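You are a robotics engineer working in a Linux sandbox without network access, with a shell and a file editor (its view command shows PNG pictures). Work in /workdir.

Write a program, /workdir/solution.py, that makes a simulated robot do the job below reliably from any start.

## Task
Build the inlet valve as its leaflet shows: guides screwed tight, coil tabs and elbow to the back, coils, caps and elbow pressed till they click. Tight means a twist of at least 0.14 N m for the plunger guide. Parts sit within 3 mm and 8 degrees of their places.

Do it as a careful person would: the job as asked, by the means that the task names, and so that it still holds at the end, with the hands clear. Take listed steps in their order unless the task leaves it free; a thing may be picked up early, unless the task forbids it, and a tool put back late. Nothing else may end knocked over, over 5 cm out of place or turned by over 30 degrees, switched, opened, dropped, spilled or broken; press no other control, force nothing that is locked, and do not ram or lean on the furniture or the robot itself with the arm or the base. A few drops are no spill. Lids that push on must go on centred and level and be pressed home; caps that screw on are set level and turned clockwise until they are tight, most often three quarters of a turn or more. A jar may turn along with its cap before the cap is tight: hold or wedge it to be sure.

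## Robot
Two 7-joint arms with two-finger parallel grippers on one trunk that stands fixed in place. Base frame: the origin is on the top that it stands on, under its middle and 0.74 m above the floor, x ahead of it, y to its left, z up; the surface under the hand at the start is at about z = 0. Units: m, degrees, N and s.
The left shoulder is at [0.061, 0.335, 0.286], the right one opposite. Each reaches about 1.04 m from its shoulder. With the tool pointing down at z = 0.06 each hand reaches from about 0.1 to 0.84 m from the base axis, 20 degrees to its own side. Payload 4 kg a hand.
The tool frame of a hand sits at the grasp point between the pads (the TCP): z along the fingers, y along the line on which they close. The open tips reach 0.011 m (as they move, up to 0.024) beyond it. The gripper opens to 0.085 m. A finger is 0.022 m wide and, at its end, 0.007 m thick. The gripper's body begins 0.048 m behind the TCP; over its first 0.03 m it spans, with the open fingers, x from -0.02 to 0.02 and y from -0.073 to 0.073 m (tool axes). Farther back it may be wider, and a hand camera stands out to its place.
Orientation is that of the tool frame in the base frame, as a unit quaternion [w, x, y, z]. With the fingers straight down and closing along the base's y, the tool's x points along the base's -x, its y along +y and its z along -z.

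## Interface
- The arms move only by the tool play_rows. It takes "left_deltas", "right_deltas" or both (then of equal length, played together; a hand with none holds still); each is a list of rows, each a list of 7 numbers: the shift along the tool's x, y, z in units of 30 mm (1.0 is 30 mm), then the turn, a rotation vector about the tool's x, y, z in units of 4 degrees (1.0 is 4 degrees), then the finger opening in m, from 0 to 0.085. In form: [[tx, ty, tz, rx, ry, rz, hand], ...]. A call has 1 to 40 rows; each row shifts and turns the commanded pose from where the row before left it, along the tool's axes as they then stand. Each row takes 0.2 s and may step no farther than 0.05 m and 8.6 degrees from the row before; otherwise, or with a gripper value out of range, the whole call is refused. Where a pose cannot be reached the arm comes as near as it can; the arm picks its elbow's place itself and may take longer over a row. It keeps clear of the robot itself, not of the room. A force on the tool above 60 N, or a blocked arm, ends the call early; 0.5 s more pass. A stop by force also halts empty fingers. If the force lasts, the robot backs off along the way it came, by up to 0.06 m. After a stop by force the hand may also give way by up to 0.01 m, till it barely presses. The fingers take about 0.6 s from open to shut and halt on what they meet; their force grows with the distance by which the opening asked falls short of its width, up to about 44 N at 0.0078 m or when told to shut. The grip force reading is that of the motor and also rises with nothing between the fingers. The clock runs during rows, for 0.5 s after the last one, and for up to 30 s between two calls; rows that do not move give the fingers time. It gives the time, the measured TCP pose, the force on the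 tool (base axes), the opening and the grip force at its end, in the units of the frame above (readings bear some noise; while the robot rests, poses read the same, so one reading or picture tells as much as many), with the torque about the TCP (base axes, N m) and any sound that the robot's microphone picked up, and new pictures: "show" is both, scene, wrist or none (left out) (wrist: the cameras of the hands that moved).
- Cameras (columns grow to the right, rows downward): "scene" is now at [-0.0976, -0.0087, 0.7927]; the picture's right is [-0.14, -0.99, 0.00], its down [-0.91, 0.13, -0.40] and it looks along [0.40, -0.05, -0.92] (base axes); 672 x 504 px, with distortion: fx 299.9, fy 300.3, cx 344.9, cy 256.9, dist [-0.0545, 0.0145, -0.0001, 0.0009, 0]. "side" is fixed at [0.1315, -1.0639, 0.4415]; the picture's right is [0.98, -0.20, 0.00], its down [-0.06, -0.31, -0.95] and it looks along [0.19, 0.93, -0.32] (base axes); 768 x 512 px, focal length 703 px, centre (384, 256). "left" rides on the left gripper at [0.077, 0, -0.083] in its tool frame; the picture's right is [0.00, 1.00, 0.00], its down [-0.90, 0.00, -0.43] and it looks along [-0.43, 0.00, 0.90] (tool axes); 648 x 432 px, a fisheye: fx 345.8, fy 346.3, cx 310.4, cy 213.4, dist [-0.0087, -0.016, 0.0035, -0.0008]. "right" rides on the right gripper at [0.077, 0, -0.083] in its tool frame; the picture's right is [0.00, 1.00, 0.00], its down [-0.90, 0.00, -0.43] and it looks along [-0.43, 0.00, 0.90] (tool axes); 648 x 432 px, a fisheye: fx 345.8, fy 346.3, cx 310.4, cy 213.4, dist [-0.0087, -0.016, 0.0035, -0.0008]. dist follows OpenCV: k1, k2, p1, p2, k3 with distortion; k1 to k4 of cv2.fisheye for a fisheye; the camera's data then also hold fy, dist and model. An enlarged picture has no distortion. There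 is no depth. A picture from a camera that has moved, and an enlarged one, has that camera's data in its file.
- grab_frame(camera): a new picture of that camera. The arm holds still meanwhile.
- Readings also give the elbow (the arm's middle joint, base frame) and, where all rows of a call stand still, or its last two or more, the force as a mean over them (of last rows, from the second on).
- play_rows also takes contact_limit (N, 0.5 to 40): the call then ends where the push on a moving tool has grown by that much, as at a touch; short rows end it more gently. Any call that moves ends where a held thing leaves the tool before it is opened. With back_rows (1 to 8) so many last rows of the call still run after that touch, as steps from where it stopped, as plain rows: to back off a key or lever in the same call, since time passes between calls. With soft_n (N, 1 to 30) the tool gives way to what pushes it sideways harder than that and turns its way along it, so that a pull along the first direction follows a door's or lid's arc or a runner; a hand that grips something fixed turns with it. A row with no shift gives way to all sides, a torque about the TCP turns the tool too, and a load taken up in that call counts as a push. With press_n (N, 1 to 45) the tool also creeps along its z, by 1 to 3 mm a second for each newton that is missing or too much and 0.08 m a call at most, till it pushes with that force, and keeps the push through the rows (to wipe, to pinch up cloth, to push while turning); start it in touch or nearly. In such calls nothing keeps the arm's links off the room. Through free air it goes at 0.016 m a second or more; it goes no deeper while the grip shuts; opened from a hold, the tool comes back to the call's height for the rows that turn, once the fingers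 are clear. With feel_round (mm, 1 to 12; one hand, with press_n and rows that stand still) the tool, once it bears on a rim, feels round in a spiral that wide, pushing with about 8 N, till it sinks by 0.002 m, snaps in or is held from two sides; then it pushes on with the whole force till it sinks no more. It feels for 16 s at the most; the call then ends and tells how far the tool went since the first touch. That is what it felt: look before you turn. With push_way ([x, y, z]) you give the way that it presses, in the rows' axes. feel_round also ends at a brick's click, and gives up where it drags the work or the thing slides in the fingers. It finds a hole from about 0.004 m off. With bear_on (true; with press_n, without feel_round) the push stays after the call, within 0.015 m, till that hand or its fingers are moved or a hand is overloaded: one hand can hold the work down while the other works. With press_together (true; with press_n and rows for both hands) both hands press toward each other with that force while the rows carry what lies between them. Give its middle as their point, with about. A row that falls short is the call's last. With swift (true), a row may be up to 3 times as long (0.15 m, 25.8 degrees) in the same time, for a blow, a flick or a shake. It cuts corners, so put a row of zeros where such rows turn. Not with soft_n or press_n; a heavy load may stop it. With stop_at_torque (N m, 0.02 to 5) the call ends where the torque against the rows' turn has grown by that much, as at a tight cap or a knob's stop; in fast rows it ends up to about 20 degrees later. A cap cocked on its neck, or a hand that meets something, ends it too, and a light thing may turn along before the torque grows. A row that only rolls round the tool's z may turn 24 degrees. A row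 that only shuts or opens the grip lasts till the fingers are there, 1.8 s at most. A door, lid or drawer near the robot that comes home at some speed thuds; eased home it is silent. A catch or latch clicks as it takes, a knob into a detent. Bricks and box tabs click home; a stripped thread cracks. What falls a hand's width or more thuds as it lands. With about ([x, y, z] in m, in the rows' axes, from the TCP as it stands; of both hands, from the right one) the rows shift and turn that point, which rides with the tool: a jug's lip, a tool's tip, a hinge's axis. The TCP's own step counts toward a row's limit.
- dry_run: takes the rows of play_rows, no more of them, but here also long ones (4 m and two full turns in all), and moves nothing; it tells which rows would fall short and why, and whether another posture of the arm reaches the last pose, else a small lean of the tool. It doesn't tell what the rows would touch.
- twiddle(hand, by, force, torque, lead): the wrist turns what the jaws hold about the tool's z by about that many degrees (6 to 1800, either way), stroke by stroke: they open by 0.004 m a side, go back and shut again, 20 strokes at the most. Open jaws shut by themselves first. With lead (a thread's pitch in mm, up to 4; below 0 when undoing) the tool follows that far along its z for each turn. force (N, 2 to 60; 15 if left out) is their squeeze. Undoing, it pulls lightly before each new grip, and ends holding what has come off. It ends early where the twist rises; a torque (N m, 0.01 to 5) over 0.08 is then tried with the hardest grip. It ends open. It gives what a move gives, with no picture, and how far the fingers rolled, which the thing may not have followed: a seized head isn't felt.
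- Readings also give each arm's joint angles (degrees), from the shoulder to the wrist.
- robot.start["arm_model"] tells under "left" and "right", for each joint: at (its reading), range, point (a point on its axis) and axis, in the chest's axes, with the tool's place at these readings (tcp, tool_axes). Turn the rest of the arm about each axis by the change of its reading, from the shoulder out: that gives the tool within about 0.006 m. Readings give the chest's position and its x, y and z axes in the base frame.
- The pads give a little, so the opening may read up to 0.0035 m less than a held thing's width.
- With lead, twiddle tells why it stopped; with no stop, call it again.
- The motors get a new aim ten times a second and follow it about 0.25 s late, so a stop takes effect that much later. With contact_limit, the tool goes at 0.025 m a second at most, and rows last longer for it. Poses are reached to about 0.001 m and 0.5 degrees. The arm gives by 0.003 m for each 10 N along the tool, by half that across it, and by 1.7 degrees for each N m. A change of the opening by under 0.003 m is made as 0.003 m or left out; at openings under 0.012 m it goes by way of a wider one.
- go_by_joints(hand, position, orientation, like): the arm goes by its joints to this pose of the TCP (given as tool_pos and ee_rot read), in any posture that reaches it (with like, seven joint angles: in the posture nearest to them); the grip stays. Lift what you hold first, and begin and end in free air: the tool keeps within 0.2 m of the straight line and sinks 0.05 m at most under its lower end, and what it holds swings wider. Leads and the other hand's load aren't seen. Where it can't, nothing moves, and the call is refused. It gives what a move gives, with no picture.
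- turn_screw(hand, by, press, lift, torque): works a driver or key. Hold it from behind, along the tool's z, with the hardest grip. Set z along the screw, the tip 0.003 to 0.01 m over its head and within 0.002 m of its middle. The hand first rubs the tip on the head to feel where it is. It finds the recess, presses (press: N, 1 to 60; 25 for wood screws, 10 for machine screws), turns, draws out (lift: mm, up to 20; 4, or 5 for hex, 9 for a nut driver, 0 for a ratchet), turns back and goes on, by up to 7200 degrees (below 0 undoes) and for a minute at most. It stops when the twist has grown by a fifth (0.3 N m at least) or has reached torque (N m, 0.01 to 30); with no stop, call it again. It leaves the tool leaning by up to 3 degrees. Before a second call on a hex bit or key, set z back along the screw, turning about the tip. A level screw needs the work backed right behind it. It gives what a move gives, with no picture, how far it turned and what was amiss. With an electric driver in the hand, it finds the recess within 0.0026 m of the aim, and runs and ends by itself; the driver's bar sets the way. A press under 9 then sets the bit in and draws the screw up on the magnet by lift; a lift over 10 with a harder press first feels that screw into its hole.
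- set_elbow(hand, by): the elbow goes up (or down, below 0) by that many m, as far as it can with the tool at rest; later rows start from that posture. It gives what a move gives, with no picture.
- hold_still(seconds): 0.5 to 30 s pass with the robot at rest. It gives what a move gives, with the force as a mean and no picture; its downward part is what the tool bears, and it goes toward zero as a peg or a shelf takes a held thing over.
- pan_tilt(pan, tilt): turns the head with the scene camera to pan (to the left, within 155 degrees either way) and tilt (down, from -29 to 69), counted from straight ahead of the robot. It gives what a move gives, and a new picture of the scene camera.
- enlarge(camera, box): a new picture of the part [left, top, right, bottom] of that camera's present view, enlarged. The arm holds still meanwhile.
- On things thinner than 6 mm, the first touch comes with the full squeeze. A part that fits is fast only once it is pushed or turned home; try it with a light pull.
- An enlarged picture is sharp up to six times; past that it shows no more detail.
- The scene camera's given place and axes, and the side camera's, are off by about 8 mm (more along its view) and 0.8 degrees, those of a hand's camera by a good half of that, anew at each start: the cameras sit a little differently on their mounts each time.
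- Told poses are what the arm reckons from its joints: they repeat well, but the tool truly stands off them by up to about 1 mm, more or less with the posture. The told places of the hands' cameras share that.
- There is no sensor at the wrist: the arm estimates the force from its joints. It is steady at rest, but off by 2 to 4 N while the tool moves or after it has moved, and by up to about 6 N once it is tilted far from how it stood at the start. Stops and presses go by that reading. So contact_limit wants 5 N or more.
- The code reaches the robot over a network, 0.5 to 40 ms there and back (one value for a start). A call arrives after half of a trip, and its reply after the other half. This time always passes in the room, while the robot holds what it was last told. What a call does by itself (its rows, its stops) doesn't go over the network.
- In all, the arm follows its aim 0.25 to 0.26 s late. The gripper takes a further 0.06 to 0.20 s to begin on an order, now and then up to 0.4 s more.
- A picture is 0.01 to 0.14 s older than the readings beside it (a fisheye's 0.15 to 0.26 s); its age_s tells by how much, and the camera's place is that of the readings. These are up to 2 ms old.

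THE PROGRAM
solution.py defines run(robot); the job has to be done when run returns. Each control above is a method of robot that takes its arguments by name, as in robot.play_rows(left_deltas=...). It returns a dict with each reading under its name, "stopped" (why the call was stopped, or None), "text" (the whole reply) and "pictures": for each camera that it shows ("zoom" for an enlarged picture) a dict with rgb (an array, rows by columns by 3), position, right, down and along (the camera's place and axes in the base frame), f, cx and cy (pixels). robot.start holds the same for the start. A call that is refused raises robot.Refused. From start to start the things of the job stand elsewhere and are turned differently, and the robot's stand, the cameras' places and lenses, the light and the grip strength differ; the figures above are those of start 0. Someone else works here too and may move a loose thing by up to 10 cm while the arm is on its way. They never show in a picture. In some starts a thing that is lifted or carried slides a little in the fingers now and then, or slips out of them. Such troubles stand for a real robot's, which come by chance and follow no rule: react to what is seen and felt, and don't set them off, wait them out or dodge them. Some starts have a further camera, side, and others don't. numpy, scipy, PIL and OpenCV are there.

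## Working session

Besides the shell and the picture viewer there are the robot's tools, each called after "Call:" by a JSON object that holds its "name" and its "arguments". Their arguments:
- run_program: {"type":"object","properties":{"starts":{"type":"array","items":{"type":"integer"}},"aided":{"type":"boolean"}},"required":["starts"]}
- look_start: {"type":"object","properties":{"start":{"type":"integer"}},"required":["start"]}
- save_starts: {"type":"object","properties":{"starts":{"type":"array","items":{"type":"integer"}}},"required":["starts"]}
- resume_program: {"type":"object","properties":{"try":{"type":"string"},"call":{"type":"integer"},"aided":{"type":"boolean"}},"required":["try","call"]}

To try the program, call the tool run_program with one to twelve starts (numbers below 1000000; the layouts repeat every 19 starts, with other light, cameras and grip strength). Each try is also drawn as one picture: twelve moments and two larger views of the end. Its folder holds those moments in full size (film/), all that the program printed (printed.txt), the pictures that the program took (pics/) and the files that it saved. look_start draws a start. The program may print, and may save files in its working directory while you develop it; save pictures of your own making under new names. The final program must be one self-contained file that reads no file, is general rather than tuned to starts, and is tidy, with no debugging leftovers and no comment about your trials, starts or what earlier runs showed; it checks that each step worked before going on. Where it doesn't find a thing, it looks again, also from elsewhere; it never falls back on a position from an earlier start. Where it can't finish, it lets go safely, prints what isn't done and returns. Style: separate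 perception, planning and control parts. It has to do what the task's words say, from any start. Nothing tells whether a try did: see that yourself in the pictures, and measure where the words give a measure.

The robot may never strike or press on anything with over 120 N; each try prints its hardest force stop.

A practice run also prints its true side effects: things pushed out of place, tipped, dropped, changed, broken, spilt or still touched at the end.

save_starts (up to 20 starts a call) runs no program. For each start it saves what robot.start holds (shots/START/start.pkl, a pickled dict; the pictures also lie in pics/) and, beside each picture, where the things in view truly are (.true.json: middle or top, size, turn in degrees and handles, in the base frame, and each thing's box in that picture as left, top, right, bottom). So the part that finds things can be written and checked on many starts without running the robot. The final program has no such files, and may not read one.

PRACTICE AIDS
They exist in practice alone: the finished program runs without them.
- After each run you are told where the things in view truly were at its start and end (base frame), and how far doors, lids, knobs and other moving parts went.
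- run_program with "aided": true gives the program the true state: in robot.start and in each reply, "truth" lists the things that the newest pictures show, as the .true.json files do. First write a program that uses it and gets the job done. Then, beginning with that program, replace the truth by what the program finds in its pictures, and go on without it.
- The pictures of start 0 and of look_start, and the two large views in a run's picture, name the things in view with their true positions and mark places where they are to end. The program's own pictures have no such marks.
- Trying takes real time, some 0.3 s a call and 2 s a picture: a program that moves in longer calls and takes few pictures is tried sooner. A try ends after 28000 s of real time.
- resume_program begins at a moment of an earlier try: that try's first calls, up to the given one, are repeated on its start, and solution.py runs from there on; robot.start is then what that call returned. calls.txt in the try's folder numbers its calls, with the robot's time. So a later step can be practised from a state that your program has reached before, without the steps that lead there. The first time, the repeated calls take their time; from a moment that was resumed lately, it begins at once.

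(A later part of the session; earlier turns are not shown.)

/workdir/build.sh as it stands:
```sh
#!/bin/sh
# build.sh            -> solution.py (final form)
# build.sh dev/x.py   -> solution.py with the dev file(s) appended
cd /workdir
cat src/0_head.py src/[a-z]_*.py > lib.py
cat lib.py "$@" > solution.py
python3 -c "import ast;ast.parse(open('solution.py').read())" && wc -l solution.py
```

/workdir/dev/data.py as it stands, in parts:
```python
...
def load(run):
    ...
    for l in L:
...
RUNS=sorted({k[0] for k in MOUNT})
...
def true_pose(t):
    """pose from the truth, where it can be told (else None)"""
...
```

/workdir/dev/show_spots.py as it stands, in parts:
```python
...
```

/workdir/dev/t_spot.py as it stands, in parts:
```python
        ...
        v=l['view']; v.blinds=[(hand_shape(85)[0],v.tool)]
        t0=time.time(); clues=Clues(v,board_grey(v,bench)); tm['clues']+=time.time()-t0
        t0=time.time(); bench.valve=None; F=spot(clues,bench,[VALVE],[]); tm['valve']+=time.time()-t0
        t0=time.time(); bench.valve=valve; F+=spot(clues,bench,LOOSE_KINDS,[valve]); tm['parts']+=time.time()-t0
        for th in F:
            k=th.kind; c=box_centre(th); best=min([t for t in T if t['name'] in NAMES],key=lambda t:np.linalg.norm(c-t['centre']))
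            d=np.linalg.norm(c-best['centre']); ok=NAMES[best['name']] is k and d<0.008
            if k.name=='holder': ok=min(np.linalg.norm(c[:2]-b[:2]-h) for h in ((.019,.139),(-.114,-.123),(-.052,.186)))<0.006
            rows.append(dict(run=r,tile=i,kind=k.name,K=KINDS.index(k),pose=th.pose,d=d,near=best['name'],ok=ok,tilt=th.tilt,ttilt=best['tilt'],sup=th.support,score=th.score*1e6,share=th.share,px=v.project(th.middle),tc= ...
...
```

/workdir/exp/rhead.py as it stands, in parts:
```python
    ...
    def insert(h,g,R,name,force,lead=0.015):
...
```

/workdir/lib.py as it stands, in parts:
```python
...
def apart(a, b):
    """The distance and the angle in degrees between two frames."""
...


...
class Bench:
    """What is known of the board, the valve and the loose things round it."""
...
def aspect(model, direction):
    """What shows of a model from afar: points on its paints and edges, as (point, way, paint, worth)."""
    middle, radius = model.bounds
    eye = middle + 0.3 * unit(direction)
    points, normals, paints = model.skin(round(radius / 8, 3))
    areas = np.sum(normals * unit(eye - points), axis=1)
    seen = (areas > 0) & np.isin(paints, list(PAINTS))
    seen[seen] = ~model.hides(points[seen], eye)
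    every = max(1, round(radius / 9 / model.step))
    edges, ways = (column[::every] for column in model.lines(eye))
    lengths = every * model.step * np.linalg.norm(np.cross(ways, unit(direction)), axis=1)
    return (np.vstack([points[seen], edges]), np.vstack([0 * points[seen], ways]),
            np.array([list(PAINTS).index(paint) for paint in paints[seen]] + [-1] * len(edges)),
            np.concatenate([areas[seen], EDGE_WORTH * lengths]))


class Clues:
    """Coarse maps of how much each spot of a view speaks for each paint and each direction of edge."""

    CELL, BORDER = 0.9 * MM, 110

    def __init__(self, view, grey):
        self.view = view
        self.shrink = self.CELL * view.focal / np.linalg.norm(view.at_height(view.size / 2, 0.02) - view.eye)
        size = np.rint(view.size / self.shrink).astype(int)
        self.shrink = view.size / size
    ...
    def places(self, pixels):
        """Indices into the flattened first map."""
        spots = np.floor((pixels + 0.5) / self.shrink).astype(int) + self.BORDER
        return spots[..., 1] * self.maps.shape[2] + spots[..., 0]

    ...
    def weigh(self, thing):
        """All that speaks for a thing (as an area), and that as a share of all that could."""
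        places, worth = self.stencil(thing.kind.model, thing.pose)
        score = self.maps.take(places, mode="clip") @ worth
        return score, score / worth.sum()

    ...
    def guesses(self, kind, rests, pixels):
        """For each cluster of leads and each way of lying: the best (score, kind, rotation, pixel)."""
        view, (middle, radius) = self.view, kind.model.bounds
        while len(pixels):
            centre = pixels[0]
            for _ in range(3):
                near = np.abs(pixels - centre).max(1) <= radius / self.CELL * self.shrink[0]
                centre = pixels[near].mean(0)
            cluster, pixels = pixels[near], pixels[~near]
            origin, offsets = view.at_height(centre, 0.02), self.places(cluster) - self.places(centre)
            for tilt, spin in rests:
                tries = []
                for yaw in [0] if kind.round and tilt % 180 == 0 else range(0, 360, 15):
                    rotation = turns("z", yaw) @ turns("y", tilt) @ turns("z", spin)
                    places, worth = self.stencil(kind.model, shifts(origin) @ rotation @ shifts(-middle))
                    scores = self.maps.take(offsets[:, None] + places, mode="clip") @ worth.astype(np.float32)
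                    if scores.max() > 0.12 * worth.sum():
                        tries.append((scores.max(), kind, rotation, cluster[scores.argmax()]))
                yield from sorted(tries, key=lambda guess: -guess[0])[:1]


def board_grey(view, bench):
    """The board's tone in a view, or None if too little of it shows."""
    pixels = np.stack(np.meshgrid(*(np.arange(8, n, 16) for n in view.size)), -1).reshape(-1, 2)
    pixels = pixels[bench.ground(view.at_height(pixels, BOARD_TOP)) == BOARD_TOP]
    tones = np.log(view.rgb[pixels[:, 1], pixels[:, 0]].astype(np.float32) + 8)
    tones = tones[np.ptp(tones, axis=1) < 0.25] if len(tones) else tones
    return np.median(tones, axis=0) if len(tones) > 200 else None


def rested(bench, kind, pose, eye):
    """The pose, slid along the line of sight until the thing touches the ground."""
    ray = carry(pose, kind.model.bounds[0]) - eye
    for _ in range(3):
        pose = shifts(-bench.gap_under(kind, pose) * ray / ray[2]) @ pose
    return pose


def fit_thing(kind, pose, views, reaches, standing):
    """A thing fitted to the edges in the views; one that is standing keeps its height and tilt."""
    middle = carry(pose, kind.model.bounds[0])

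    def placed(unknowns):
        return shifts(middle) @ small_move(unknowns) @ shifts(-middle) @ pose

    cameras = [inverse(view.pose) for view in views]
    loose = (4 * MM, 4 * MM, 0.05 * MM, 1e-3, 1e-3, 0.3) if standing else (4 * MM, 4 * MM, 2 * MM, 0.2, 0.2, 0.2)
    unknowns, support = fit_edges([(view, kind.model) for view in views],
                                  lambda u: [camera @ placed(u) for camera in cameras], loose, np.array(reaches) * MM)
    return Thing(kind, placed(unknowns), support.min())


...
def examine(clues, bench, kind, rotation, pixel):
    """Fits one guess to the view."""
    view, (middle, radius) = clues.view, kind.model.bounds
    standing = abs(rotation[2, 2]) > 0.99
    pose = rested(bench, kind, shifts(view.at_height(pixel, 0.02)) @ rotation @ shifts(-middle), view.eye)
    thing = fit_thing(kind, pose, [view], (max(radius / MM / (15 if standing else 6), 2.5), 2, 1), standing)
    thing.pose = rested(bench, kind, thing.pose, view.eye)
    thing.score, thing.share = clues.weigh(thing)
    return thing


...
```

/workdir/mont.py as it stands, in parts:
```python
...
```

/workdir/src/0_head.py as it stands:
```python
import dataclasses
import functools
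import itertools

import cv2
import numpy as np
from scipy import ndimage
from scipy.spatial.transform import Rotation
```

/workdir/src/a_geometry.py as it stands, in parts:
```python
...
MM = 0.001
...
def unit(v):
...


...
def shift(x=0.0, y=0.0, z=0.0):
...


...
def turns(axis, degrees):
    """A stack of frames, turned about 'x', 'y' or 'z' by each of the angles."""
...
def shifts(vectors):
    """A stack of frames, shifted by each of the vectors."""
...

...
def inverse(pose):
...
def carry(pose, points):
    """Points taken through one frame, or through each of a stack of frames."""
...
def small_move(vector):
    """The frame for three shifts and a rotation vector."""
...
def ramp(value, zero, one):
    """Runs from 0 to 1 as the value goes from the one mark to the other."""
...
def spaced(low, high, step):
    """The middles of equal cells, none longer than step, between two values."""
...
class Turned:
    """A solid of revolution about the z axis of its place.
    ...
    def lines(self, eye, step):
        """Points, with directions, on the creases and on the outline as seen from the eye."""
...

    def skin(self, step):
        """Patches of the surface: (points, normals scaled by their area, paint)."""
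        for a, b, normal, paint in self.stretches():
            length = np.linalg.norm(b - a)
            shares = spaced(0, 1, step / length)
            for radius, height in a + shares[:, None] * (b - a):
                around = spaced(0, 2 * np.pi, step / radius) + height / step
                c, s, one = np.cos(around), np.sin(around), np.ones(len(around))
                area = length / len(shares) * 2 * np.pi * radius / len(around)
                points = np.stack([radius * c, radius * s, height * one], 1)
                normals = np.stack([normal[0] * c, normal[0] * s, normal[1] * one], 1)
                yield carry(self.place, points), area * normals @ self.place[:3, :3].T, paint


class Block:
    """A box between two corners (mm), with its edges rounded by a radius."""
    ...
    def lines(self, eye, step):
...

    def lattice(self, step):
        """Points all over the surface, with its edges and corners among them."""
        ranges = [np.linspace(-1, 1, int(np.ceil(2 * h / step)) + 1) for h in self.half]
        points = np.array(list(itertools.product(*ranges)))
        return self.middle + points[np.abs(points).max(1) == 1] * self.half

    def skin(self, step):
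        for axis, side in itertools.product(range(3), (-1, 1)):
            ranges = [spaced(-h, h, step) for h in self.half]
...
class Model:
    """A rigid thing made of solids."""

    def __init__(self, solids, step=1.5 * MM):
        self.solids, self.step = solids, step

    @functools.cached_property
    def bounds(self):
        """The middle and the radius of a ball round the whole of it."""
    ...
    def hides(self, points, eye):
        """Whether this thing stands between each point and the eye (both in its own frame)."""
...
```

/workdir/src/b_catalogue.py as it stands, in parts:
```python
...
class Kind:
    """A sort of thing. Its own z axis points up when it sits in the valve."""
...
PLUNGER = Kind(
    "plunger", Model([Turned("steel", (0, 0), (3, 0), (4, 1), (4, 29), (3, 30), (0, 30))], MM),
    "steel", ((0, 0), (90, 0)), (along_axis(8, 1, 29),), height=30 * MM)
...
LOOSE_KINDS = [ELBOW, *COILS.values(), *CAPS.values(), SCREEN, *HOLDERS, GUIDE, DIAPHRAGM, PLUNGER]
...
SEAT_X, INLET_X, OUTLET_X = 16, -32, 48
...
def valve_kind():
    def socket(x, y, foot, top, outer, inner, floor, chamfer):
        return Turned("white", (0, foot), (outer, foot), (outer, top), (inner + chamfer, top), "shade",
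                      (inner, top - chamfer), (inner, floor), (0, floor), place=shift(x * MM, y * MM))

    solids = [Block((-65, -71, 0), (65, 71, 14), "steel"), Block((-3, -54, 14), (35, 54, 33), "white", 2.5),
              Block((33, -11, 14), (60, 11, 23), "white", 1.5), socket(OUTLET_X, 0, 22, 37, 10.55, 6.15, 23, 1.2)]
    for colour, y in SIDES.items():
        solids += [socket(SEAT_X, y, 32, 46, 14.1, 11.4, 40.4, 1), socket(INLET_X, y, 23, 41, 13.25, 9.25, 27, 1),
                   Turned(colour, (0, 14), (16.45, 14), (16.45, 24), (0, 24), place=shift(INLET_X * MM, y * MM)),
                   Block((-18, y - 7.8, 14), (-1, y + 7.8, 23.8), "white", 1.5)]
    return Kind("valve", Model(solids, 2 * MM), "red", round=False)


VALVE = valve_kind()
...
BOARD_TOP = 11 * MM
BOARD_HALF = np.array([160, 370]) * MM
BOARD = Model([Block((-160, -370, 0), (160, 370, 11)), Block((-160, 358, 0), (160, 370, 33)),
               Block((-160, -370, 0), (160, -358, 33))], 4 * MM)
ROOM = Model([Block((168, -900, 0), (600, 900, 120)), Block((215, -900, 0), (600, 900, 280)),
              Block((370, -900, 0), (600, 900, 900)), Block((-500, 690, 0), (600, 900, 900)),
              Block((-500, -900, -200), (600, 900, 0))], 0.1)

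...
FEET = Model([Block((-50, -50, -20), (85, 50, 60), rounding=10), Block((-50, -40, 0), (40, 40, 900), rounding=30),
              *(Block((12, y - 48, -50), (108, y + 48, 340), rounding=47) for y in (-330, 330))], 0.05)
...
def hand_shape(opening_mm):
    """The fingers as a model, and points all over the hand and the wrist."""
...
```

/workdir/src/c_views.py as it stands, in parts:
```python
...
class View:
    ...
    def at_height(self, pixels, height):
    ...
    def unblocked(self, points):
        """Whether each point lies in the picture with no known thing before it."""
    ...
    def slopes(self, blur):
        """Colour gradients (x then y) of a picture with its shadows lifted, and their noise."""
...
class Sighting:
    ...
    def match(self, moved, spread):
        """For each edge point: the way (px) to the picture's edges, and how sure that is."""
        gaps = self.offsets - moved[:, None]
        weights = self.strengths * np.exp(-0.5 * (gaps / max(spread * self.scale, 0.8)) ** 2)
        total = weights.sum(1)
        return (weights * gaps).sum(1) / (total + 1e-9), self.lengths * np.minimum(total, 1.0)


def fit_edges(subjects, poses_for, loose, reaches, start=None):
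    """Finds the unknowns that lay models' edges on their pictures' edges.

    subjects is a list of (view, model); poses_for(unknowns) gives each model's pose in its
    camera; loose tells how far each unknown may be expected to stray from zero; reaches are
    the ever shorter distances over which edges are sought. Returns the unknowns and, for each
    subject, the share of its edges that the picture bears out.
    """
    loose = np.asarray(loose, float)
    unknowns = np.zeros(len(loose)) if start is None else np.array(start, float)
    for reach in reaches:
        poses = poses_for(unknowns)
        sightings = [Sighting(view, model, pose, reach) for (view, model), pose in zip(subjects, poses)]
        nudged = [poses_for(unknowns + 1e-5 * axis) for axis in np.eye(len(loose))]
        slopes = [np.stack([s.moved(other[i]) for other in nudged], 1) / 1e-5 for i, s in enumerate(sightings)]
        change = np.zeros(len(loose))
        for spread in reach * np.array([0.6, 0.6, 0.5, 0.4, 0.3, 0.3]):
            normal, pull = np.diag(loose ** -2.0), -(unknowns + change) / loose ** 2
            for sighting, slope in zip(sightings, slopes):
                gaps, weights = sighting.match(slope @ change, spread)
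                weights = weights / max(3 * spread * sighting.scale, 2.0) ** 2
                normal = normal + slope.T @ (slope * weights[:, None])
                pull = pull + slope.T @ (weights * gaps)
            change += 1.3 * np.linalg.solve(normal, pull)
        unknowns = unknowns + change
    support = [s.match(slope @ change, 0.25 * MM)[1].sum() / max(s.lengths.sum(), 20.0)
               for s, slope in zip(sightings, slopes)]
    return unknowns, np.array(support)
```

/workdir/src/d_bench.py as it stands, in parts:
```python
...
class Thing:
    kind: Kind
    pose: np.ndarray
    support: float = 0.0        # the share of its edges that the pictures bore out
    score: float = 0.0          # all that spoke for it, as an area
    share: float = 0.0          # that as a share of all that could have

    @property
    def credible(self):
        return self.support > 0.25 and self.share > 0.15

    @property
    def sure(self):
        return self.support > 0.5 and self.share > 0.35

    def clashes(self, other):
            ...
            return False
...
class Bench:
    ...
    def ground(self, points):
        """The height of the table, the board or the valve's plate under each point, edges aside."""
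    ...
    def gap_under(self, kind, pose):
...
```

View /workdir/pics/a.png

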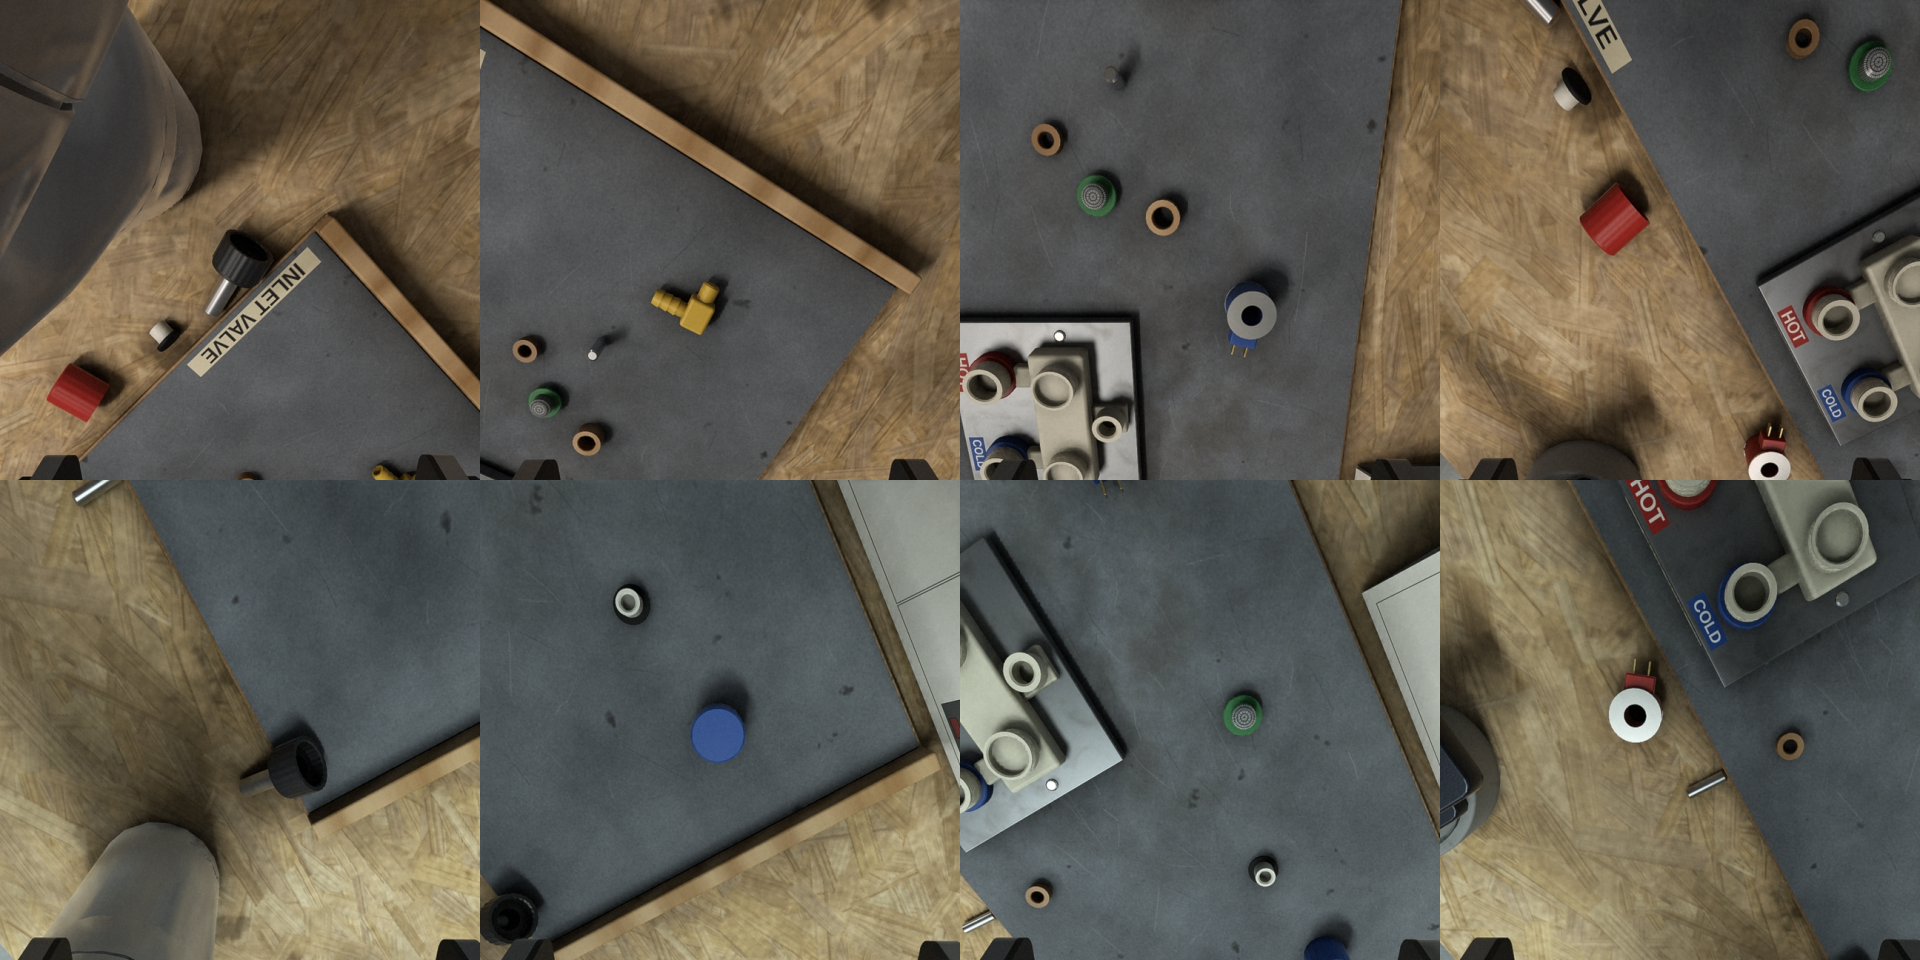

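```bash
cd /workdir && python3 - <<'E'
import re
def sub(path, old, new, count=1):
    s=open(path).read(); assert s.count(old)>=1, (path, old); open(path,'w').write(s.replace(old,new,count))
# geometry: lattice for Turned
sub('src/a_geometry.py','''    def skin(self, step):
        """Patches of the surface: (points''','''    def lattice(self, step):
        """Points round each of its corners."""
        around = spaced(0, 2 * np.pi, min(step / self.corners[:, 0].max(), 0.4))
        return carry(self.place, np.array([(radius * np.cos(a), radius * np.sin(a), height)
                                           for radius, height in self.corners for a in around]))

    def skin(self, step):
        """Patches of the surface: (points''')
sub('src/a_geometry.py','''    def __init__(self, solids, step=1.5 * MM):
        self.solids, self.step = solids, step
''','''    def __init__(self, solids, step=1.5 * MM, floor=None):
        self.solids, self.step = [*solids, floor] if floor else solids, step
        self.floor = floor      # one more solid, on which other things may lie

    @functools.cached_property
    def lattices(self):
        return [solid.lattice(max(self.step, 20 * MM)) for solid in self.solids if solid is not self.floor]
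''')
sub('src/b_catalogue.py','''    solids = [Block((-65, -71, 0), (65, 71, 14), "steel"), Block((-3, -54, 14), (35, 54, 33), "white", 2.5),
              Block((33, -11, 14), (60, 11, 23), "white", 1.5), socket(OUTLET_X, 0, 22, 37, 10.55, 6.15, 23, 1.2)]
''','''    solids = [Block((-3, -54, 14), (35, 54, 33), "white", 2.5), Block((33, -11, 14), (60, 11, 23), "white", 1.5),
              socket(OUTLET_X, 0, 22, 37, 10.55, 6.15, 23, 1.2)]
''')
sub('src/b_catalogue.py','''                   Block((-18, y - 7.8, 14), (-1, y + 7.8, 23.8), "white", 1.5)]
    return Kind("valve", Model(solids, 2 * MM), "red", round=False)''','''                   Block((-18, y - 7.8, 14), (-1, y + 7.8, 23.8), "white", 1.5),
                   Block((-62.3, y - 15, 14), (-51.5, y + 15, 14.3), colour),
                   Turned((0, 14), (3.8, 14), (3.8, 15.2), (3, 16), (0, 16),
                          place=shift(SEAT_X * MM, np.sign(y) * 62 * MM))]
    return Kind("valve", Model(solids, 2 * MM, Block((-65, -71, 0), (65, 71, 14))), "red", round=False)''')
sub('src/b_catalogue.py','''BOARD = Model([Block((-160, -370, 0), (160, 370, 11)), Block((-160, 358, 0), (160, 370, 33)),
               Block((-160, -370, 0), (160, -358, 33))], 4 * MM)
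ROOM = Model([Block((168, -900, 0), (600, 900, 120)), Block((215, -900, 0), (600, 900, 280)),
              Block((370, -900, 0), (600, 900, 900)), Block((-500, 690, 0), (600, 900, 900)),
              Block((-500, -900, -200), (600, 900, 0))], 0.1)''','''BOARD = Model([Block((-160, 358, 0), (160, 370, 33)), Block((-160, -370, 0), (160, -358, 33))], 4 * MM,
              Block((-160, -370, 0), (160, 370, 11)))
ROOM = Model([Block((168, -900, 0), (600, 900, 120)), Block((215, -900, 0), (600, 900, 280)),
              Block((370, -900, 0), (600, 900, 900)), Block((-500, 690, 0), (600, 900, 900))], 0.1,
             Block((-500, -900, -200), (600, 900, 0)))''')
# orientation-balanced support
sub('src/c_views.py','''        return (weights * gaps).sum(1) / (total + 1e-9), self.lengths * np.minimum(total, 1.0)
''','''        return (weights * gaps).sum(1) / (total + 1e-9), self.lengths * np.minimum(total, 1.0)

    def support(self, moved):
        """The share of the edges that the picture bears out, with all directions counting alike."""
        angles = np.arctan2(self.normals[:, 1], self.normals[:, 0])
        bins = np.cos(angles - np.arange(8)[:, None] * np.pi / 8) ** 8
        return np.mean(bins @ self.match(moved, 0.25 * MM)[1] / np.maximum(bins @ self.lengths, 3.0))
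''')
sub('src/c_views.py','''    support = [s.match(slope @ change, 0.25 * MM)[1].sum() / max(s.lengths.sum(), 20.0)
               for s, slope in zip(sightings, slopes)]
    return unknowns, np.array(support)''','''    return unknowns, np.array([sighting.support(slope @ change) for sighting, slope in zip(sightings, slopes)])''')
E
cat > src/d_spotting.py <<'E'


# Each paint as ranges of brightness, red over green and green over blue, in logarithms against
# the board's grey; then what it costs to find something else where that paint should be.
PAINTS = {
    "red": ((-9, 9), (0.48, 9), (-0.3, 0.35), 1.0),
    "blue": ((-9, 9), (-9, -0.04), (-9, -0.22), 1.0),
    "green": ((-9, 9), (-9, -0.2), (0.1, 9), 1.0),
    "yellow": ((-9, 9), (0.05, 0.6), (0.62, 9), 1.0),
    "brown": ((-1.2, 9), (0.2, 0.48), (0.15, 0.62), 1.0),
    "black": ((-9, -0.55), (-0.14, 0.14), (-0.14, 0.2), 0.7),
    "white": ((0.1, 9), (-0.03, 0.1), (0.035, 0.2), 0.3),
    "steel": ((-1.4, 9), (-0.1, 0.1), (-0.1, 0.13), 0.25),
}
EDGE_WAYS = 8           # edges are sorted into so many directions
EDGE_WORTH = 3 * MM     # an edge counts as much as a strip of paint this wide


@functools.lru_cache(maxsize=None)
def aspect(model, direction):
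    """What shows of a model from afar: points on its paints and edges, as (point, way, paint, worth)."""
    middle, radius = model.bounds
    eye = middle + 0.3 * unit(direction)
    points, normals, paints = model.skin(round(radius / 8, 3))
    areas = np.sum(normals * unit(eye - points), axis=1)
    seen = (areas > 0) & np.isin(paints, list(PAINTS))
    seen[seen] = ~model.hides(points[seen], eye)
    every = max(1, round(radius / 9 / model.step))
    edges, ways = (column[::every] for column in model.lines(eye))
    lengths = every * model.step * np.linalg.norm(np.cross(ways, unit(direction)), axis=1)
    return (np.vstack([points[seen], edges]), np.vstack([0 * points[seen], ways]),
            np.array([list(PAINTS).index(paint) for paint in paints[seen]] + [-1] * len(edges)),
            np.concatenate([areas[seen], EDGE_WORTH * lengths]).astype(np.float32))


class Clues:
    """Coarse maps of how much each spot of a view speaks for each paint and each direction of edge."""

    CELL, BORDER = 0.9 * MM, 110

    def __init__(self, view, grey):
        self.view, self.from_base = view, inverse(view.pose)
        self.shrink = self.CELL * view.focal / np.linalg.norm(view.at_height(view.size / 2, 0.02) - view.eye)
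        size = np.rint(view.size / self.shrink).astype(int)
        self.shrink = view.size / size
        tones = np.log(cv2.resize(view.rgb.astype(np.float32), size, interpolation=cv2.INTER_AREA) + 8) - grey
        features = tones.mean(-1), tones[..., 0] - tones[..., 1], tones[..., 1] - tones[..., 2]
        maps = []
        for paint, (*ranges, cost) in PAINTS.items():
            match = np.prod([ramp(feature, low - soft, low + soft) * ramp(feature, high + soft, high - soft)
                             for feature, (low, high), soft in zip(features, ranges, (0.2, 0.04, 0.04))], axis=0)
            telling = match * ramp(cv2.blur(match, (91, 91)), 0.7, 0.15)
            if paint == "steel":        # it mirrors what is round it, but never quite
                levels = np.clip(features[0] * 50 + 128, 0, 255).astype(np.uint8)
                odd = ramp(np.abs(levels.astype(np.float32) - cv2.medianBlur(levels, 31)), 4, 20)
                telling = np.maximum(0.5 * odd, match * cv2.medianBlur(np.uint8(match < 0.5), 31))
            maps.append(telling - cost * (1 - match))
        maps += self.edge_maps(size)
        self.maps = np.pad(np.array(maps, np.float32), ((0, 0), (self.BORDER,) * 2, (self.BORDER,) * 2))

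    def edge_maps(self, size):
        (slope_x, slope_y), noise = self.view.slopes(max(1.1, round(0.35 * self.shrink[0], 1)))
        xx, yy, xy = (np.sum(a * b, axis=-1) for a, b in ((slope_x, slope_x), (slope_y, slope_y), (slope_x, slope_y)))
        power, way = np.hypot(xx - yy, 2 * xy), np.arctan2(2 * xy, xx - yy)
        strength = power / (power + (0.02 + 3 * noise) ** 2)
        spread = np.ones((int(2 * self.shrink[0]) | 1,) * 2, np.uint8)
        maps = []
        for angle in np.arange(EDGE_WAYS) * 2 * np.pi / EDGE_WAYS:
            along = cv2.dilate(strength * np.maximum(np.cos(way - np.float32(angle)), 0) ** 2, spread)
            along = cv2.resize(along, size, interpolation=cv2.INTER_AREA)
            maps.append(along - cv2.blur(along, (25, 25)) - 0.15)
        return maps

    def cells(self, pixels):
        return np.floor(np.clip((pixels + 0.5) / self.shrink, -1e4, 1e4)).astype(np.int32) + self.BORDER

    def places(self, pixels):
        """Indices into the flattened first map."""
        return self.cells(pixels) @ (1, self.maps.shape[2])

    def erase(self, model, pose):
        """Forgets what a known thing accounts for; of its floor, only the edges."""
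        mask, in_camera = np.zeros(self.maps.shape[1:], np.uint8), self.from_base @ pose
        for points in model.lattices:
            points = carry(in_camera, points)
            if np.any(points[:, 2] > 0.02):
                cv2.fillConvexPoly(mask, cv2.convexHull(self.cells(self.view.pixels(points[points[:, 2] > 0.02]))), 1)
        if model.floor:
            points = model.floor.lines(inverse(in_camera)[:3, 3], MM)[0]
            cells = self.cells(self.view.pixels(carry(in_camera, points[~model.hides(points, inverse(in_camera)[:3, 3])])))
            cells = cells[np.all((cells >= 0) & (cells < mask.shape[::-1]), axis=1)]
            mask[cells[:, 1], cells[:, 0]] = 1
        self.maps[:, cv2.dilate(mask, np.ones((5, 5), np.uint8)) > 0] = 0

    def stencil(self, kind, pose):
        """The places in the maps that speak for a thing at a pose, and what each is worth."""
        direction = unit((self.view.eye - pose[:3, 3]) @ pose[:3, :3] - kind.model.bounds[0])
        if kind.round:
            pose = pose @ turns("z", np.degrees(np.arctan2(direction[1], direction[0])))
            direction = 3 * np.array([np.hypot(direction[0], direction[1]), 0, direction[2]])
        points, ways, paints, worth = aspect(kind.model, tuple(np.rint(4 * direction)))
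        in_camera = self.from_base @ pose
        pixels = self.view.pixels(carry(in_camera, points))
        run = self.view.pixels(carry(in_camera, points + 1e-4 * ways)) - pixels
        way = np.rint(np.arctan2(-run[:, 0], run[:, 1]) / np.pi * EDGE_WAYS).astype(int) % EDGE_WAYS
        layers = np.where(paints < 0, len(PAINTS) + way, paints)
        return layers * self.maps[0].size + self.places(pixels), worth

    def weigh(self, thing):
        """All that speaks for a thing (as an area), and that as a share of all that could."""
        places, worth = self.stencil(thing.kind, thing.pose)
        score = self.maps.take(places, mode="clip") @ worth
        return score, score / worth.sum()

    def leads(self, kind):
        """Clusters of pixels at which a thing of this kind may have its middle."""
        radius = kind.model.bounds[1] / self.CELL
        every, span = int(np.clip(radius / 11, 1, 5)), int(1.2 * radius) | 1
        paint = np.maximum(self.maps[list(PAINTS).index(kind.colour)], 0)
        density = cv2.blur(paint, (span, span))[::every, ::every]
        cells = every * np.argwhere(density > 0.07)[:, ::-1]
        density = density[density > 0.07]
        while len(cells):
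            near = np.abs(cells - cells[density.argmax()]).max(1) <= radius
            yield (cells[near] - self.BORDER + 0.5) * self.shrink - 0.5
            cells, density = cells[~near], density[~near]

    def guesses(self, kind, standing):
        """For each cluster of leads and each way of lying: the best (score, kind, rotation, pixel)."""
        centring = shifts(-kind.model.bounds[0])
        for cluster in self.leads(kind):
            centre = cluster.mean(0)
            origin, offsets = shifts(self.view.at_height(centre, 0.02)), self.places(cluster) - self.places(centre)
            for tilt, spin in (rest for rest in kind.rests if (rest[0] == 0) == standing):
                yaws = [0] if kind.round and tilt % 180 == 0 else range(0, 180 if kind is PLUNGER else 360, 15)
                tries = []
                for rotation in turns("z", yaws) @ turns("y", tilt) @ turns("z", spin):
                    places, worth = self.stencil(kind, origin @ rotation @ centring)
                    scores = self.maps.take(offsets[:, None] + places, mode="clip") @ worth
                    if scores.max() > 0.12 * worth.sum():
                        tries.append((scores.max(), kind, rotation, cluster[scores.argmax()]))
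                yield from sorted(tries, key=lambda guess: -guess[0])[:1]


def board_grey(view, bench):
    """The board's tone in a view, or None if too little of it shows."""
    pixels = np.stack(np.meshgrid(*(np.arange(8, n, 16) for n in view.size)), -1).reshape(-1, 2)
    pixels = pixels[bench.ground(view.at_height(pixels, BOARD_TOP)) == BOARD_TOP]
    tones = np.log(view.rgb[pixels[:, 1], pixels[:, 0]].astype(np.float32) + 8)
    tones = tones[np.ptp(tones, axis=1) < 0.25] if len(tones) else tones
    return np.median(tones, axis=0) if len(tones) > 200 else None


def rested(bench, kind, pose, eye):
    """The pose, slid along the line of sight until the thing touches the ground."""
    ray = carry(pose, kind.model.bounds[0]) - eye
    for _ in range(3):
        pose = shifts(-bench.gap_under(kind, pose) * ray / ray[2]) @ pose
    return pose


def fit_thing(kind, pose, views, reaches, standing):
    """A thing fitted to the edges in the views; one that is standing keeps its height and tilt."""
    middle = carry(pose, kind.model.bounds[0])

    def placed(unknowns):
        return shifts(middle) @ small_move(unknowns) @ shifts(-middle) @ pose

    cameras = [inverse(view.pose) for view in views]
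    loose = (4 * MM, 4 * MM, 0.05 * MM, 1e-3, 1e-3, 0.3) if standing else (4 * MM, 4 * MM, 2 * MM, 0.2, 0.2, 0.2)
    unknowns, support = fit_edges([(view, kind.model) for view in views],
                                  lambda u: cameras @ placed(u), loose, np.array(reaches) * MM)
    return Thing(kind, placed(unknowns), support.min())


def examine(clues, bench, kind, rotation, pixel):
    """Fits one guess to the view."""
    view, (middle, radius) = clues.view, kind.model.bounds
    standing = abs(rotation[2, 2]) > 0.99
    pose = rested(bench, kind, shifts(view.at_height(pixel, 0.02)) @ rotation @ shifts(-middle), view.eye)
    thing = fit_thing(kind, pose, [view], (max(radius / MM / (15 if standing else 6), 2.5), 2, 1), standing)
    thing.pose = rested(bench, kind, thing.pose, view.eye)
    thing.score, thing.share = clues.weigh(thing)
    return thing


def spot(clues, bench, kinds):
    """The things of these kinds that the clues show."""
    found = []
    for colour in dict.fromkeys(kind.colour for kind in kinds):
        fresh = []
        for standing in (True, False):
            guesses = [guess for kind in kinds if kind.colour == colour for guess in clues.guesses(kind, standing)]
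            for best in itertools.islice(winners(clues, bench, guesses), 6):
                clashes = [thing for thing in fresh if thing.clashes(best)]
                if best.credible and best.merit > sum(thing.merit for thing in clashes):
                    fresh = [thing for thing in fresh if thing not in clashes] + [best]
            for thing in [thing for thing in fresh if thing.sure]:
                clues.erase(thing.kind.model, thing.pose)
        for thing in fresh:
            clues.erase(thing.kind.model, thing.pose)
        found += fresh
    return found


def winners(clues, bench, guesses):
    """Of each group of guesses that vie for one place, the one that fits best."""
    guesses = sorted(guesses, key=lambda guess: -guess[0])
    while guesses:
        reach = guesses[0][1].model.bounds[1] / clues.CELL * clues.shrink[0]
        near = [np.linalg.norm(guess[3] - guesses[0][3]) < reach for guess in guesses]
        rivals = [examine(clues, bench, *guess[1:]) for guess in list(itertools.compress(guesses, near))[:3]]
        guesses = [guess for guess, used in zip(guesses, near) if not used]
        yield max(rivals, key=lambda thing: thing.merit)


def share_shown(view, thing):
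    return view.unblocked(carry(thing.pose, thing.kind.model.skin(round(thing.radius / 4, 3))[0])).mean()
E
python3 - <<'E'
def sub(path, old, new, count=1):
    s=open(path).read(); assert s.count(old)>=1, (path, old); open(path,'w').write(s.replace(old,new,count))
sub('/workdir/src/d_bench.py','''    @property
    def credible''','''    @property
    def merit(self):
        return self.score * self.support

    @property
    def credible''')
sub('/workdir/dev/t_spot.py','''        t0=time.time(); bench.valve=None; F=spot(clues,bench,[VALVE],[]); tm['valve']+=time.time()-t0
        t0=time.time(); bench.valve=valve; F+=spot(clues,bench,LOOSE_KINDS,[valve]); tm['parts']+=time.time()-t0
''','''        t0=time.time()
        for m,p in ((BOARD,bench.board),(ROOM,bench.board),(FEET,np.eye(4)),*v.blinds): clues.erase(m,p)
        tm['erase']+=time.time()-t0
        import copy; c2=copy.copy(clues); c2.maps=clues.maps.copy()
        t0=time.time(); bench.valve=None; F=[th for th in spot(c2,bench,[VALVE]) if share_shown(v,th)>0.4]; tm['valve']+=time.time()-t0
        t0=time.time(); bench.valve=valve; clues.erase(VALVE.model,valve.pose); F+=[th for th in spot(clues,bench,LOOSE_KINDS) if share_shown(v,th)>0.9]; tm['parts']+=time.time()-t0
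''')
E
sh build.sh && python3 -m cProfile -o /tmp/p.prof dev/t_spot.py 018_start9 019_start23 && python3 -c "
import pstats;pstats.Stats('/tmp/p.prof').sort_stats('cumtime').print_stats(22)" | cut -c1-130 | tail -24
```

```text
1212 solution.py
MISSED 018_start9 valve body [0.271, 0.02, 0.034] 0
MISSED 019_start23 valve body [0.271, -0.08, 0.034] 0
{'clues': 1.0, 'erase': 0.7, 'valve': 0.5, 'parts': 20.2}
elbow      True    3 sup[0.49 0.5  0.52 0.55 0.56] share[0.49 0.5  0.54 0.55 0.56] score[765. 784. 860. 918. 932.]
red coil   True    4 sup[0.46 0.5  0.62 0.65 0.65] share[0.34 0.38 0.48 0.55 0.58] score[ 887.  963. 1148. 1225. 1254.]
blue coil  True    3 sup[0.59 0.6  0.66 0.7  0.7 ] share[0.36 0.37 0.42 0.43 0.43] score[ 848.  851.  861. 1045. 1090.]
red cap    True    4 sup[0.57 0.58 0.65 0.76 0.79] share[0.59 0.61 0.66 0.69 0.7 ] score[1049. 1089. 1200. 1251. 1265.]
blue cap   True    2 sup[0.6  0.6  0.6  0.6  0.61] share[0.71 0.71 0.71 0.71 0.71] score[1211. 1222. 1266. 1311. 1322.]
screen     True    8 sup[0.5  0.54 0.58 0.66 0.66] share[0.4  0.4  0.43 0.46 0.47] score[425. 447. 494. 533. 549.]
holder     True   13 sup[0.71 0.72 0.76 0.79 0.81] share[0.16 0.22 0.41 0.59 0.6 ] score[101. 136. 303. 354. 376.]
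guide      True    4 sup[0.32 0.36 0.47 0.52 0.54] share[0.25 0.27 0.37 0.45 0.47] score[ 617.  672.  913. 1129. 1173.]
guide      False   1 sup[0.3 0.3 0.3 0.3 0.3] share[0.25 0.25 0.25 0.25 0.25] score[618. 618. 618. 618. 618.]
diaphragm  True    8 sup[0.59 0.6  0.64 0.65 0.66] share[0.34 0.37 0.46 0.53 0.53] score[233. 321. 427. 549. 580.]
diaphragm  False   5 sup[0.25 0.26 0.31 0.4  0.44] share[0.16 0.16 0.17 0.22 0.26] score[121. 123. 146. 198. 226.]
plunger    True    6 sup[0.36 0.38 0.47 0.51 0.51] share[0.22 0.23 0.33 0.36 0.38] score[ 66.  68. 129. 166. 184.]
plunger    False  16 sup[0.25 0.3  0.36 0.46 0.52] share[0.16 0.16 0.18 0.26 0.27] score[ 45.  57.  87. 115. 139.]
    402/1    0.004    0.000   23.306   23.306 {built-in method builtins.exec}
        1    0.008    0.008   23.306   23.306 dev/t_spot.py:1(<module>)
       32    0.005    0.000   20.314    0.635 /workdir/lib.py:924(spot)
      770    2.027    0.003   16.515    0.021 /workdir/lib.py:865(guesses)
    38452    1.126    0.000   11.531    0.000 /workdir/lib.py:832(stencil)
     1001    0.158    0.000    7.916    0.008 /workdir/lib.py:756(aspect)
     1820    0.038    0.000    7.240    0.004 /workdir/lib.py:288(lines)
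     3777    1.198    0.000    7.231    0.002 /workdir/lib.py:269(hides)
    71632    0.156    0.000    5.815    0.000 /workdir/lib.py:266(distance)
      438    0.003    0.000    3.708    0.008 /workdir/lib.py:943(winners)
      273    0.003    0.000    3.701    0.014 /workdir/lib.py:913(examine)
      273    0.003    0.000    3.401    0.012 /workdir/lib.py:899(fit_thing)
      273    0.111    0.000    3.383    0.012 /workdir/lib.py:610(fit_edges)
   128488    1.263    0.000    3.178    0.000 /workdir/lib.py:212(distance)
      819    0.027    0.000    2.735    0.003 /workdir/lib.py:578(__init__)
   589651    2.464    0.000    2.464    0.000 {method 'reduce' of 'numpy.ufunc' objects}
     2030    0.374    0.000    2.335    0.001 /workdir/lib.py:216(lines)
    86170    1.252    0.000    2.125    0.000 /workdir/lib.py:153(distance)
    39287    1.979    0.000    1.979    0.000 {method 'take' of 'numpy.ndarray' objects}
   171715    0.070    0.000    1.158    0.000 {method 'max' of 'numpy.ndarray' objects}
   185771    0.914    0.000    1.142    0.000 /workdir/lib.py:79(carry)
```

```bash
cd /workdir && python3 - <<'E'
def sub(path, old, new, count=1):
    s=open(path).read(); assert s.count(old)>=1, (path, old); open(path,'w').write(s.replace(old,new,count))
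sub('src/d_spotting.py','''        cells = every * np.argwhere(density > 0.07)[:, ::-1]
        density = density[density > 0.07]
''','''        dense = density > min(0.07, 200 / span ** 2)
        cells, density = every * np.argwhere(dense)[:, ::-1], density[dense]
''')
E
sh build.sh && python3 dev/t_spot.py
```

```text
1212 solution.py
MISSED 017_start1 valve body [0.271, -0.03, 0.034] 0
MISSED 018_start15 valve body [0.271, -0.08, 0.034] 0
MISSED 018_start6 valve body [0.271, 0.02, 0.034] 0
MISSED 018_start9 valve body [0.271, 0.02, 0.034] 0
MISSED 019_start19 steel plunger [0.329, 0.266, 0.026] 0
MISSED 019_start19 valve body [0.271, -0.08, 0.034] 0
MISSED 019_start23 valve body [0.271, -0.08, 0.034] 0
MISSED 019_start30 valve body [0.271, 0.07, 0.034] 0
MISSED 019_start35 valve body [0.271, 0.02, 0.034] 0
MISSED 019_start36 valve body [0.271, -0.08, 0.034] 0
{'clues': 6.0, 'erase': 4.3, 'valve': 5.4, 'parts': 94.1}
valve      True    4 sup[0.55 0.56 0.6  0.61 0.62] share[0.25 0.25 0.28 0.34 0.36] score[3462. 3581. 4153. 5009. 5251.]
elbow      True   23 sup[0.48 0.5  0.57 0.63 0.66] share[0.4  0.48 0.57 0.6  0.65] score[ 673.  769.  910.  995. 1016.]
red coil   True   20 sup[0.44 0.46 0.6  0.65 0.67] share[0.31 0.34 0.45 0.53 0.62] score[ 779.  880. 1121. 1354. 1423.]
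red coil   False   2 sup[0.51 0.51 0.52 0.53 0.53] share[0.22 0.24 0.28 0.32 0.33] score[550. 577. 683. 789. 816.]
blue coil  True   19 sup[0.47 0.52 0.62 0.7  0.77] share[0.27 0.32 0.4  0.45 0.49] score[ 638.  712.  895. 1097. 1252.]
red cap    True   18 sup[0.53 0.56 0.63 0.75 0.79] share[0.44 0.54 0.68 0.74 0.77] score[ 777.  963. 1243. 1458. 1537.]
blue cap   True   16 sup[0.53 0.55 0.59 0.65 0.69] share[0.58 0.61 0.7  0.75 0.78] score[1010. 1061. 1220. 1394. 1542.]
screen     True   47 sup[0.49 0.54 0.59 0.66 0.72] share[0.39 0.4  0.44 0.48 0.49] score[420. 441. 495. 555. 568.]
holder     True   75 sup[0.58 0.68 0.76 0.81 0.83] share[0.16 0.25 0.49 0.62 0.64] score[101. 176. 319. 374. 399.]
guide      True   35 sup[0.28 0.33 0.48 0.58 0.63] share[0.19 0.25 0.38 0.47 0.57] score[ 399.  618.  938. 1159. 1431.]
guide      False   2 sup[0.3  0.3  0.31 0.32 0.32] share[0.23 0.23 0.24 0.24 0.25] score[565. 570. 591. 613. 618.]
diaphragm  True   49 sup[0.51 0.55 0.63 0.67 0.71] share[0.27 0.39 0.5  0.58 0.62] score[193. 385. 518. 612. 638.]
diaphragm  False  30 sup[0.25 0.26 0.31 0.46 0.6 ] share[0.15 0.16 0.17 0.26 0.3 ] score[104. 121. 152. 229. 271.]
plunger    True   42 sup[0.28 0.36 0.49 0.58 0.62] share[0.21 0.24 0.32 0.39 0.45] score[ 65.  83. 118. 159. 184.]
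plunger    False  84 sup[0.25 0.27 0.33 0.48 0.53] share[0.15 0.15 0.17 0.23 0.42] score[ 40.  56.  85. 117. 221.]
```

```bash
cd /workdir && python3 - <<'E'
import sys; sys.path.insert(0,'dev')
from data import *
for r in RUNS:
    L=load(r); T=L[0]['truth']; b=[t for t in T if 'board' in t['name']][0]['centre']; bench=Bench(L[0]['board']); tv=true_pose([t for t in T if t['name']=='valve body'][0]); out=[]
    for l in L:
        if l['tag']=='valve':
            v=l['view']; v.blinds=[(hand_shape(85)[0],v.tool)]; g=board_grey(v,bench)
            F=spot(Clues(v,g),bench,[VALVE]) if g is not None else None
            out.append('none' if not F else '%.0f/%.0f %.2f %.2f'%(apart(F[0].pose,tv)[0]*1e3,apart(F[0].pose,tv)[1],F[0].support,F[0].share))
    print(r,out)
E
python3 dev/show_spots.py "not x['ok']" "-x['sup']*x['share']" 40
```

```text
017_start1 ['3/0 0.36 0.29', 'none', 'none', 'none', 'none', 'none']
018_start10 ['none', 'none', 'none', 'none', 'none', 'none']
018_start15 ['none', 'none', 'none', 'none', 'none', 'none']
018_start6 ['none', 'none', 'none', 'none', 'none', 'none']
018_start9 ['none', 'none', 'none', 'none', 'none', 'none']
019_start19 ['none', 'none', 'none', 'none', 'none', 'none']
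019_start23 ['none', 'none', 'none', 'none', 'none', 'none']
019_start26 ['none', 'none', 'none', 'none', 'none', 'none']
019_start30 ['none', 'none', 'none', 'none', 'none', 'none']
019_start32 ['none', 'none', 'none', 'none', 'none', 'none']
019_start35 ['none', 'none', 'none', 'none', 'none', 'none']
019_start36 ['none', 'none', 'none', 'none', 'none', 'none']
```

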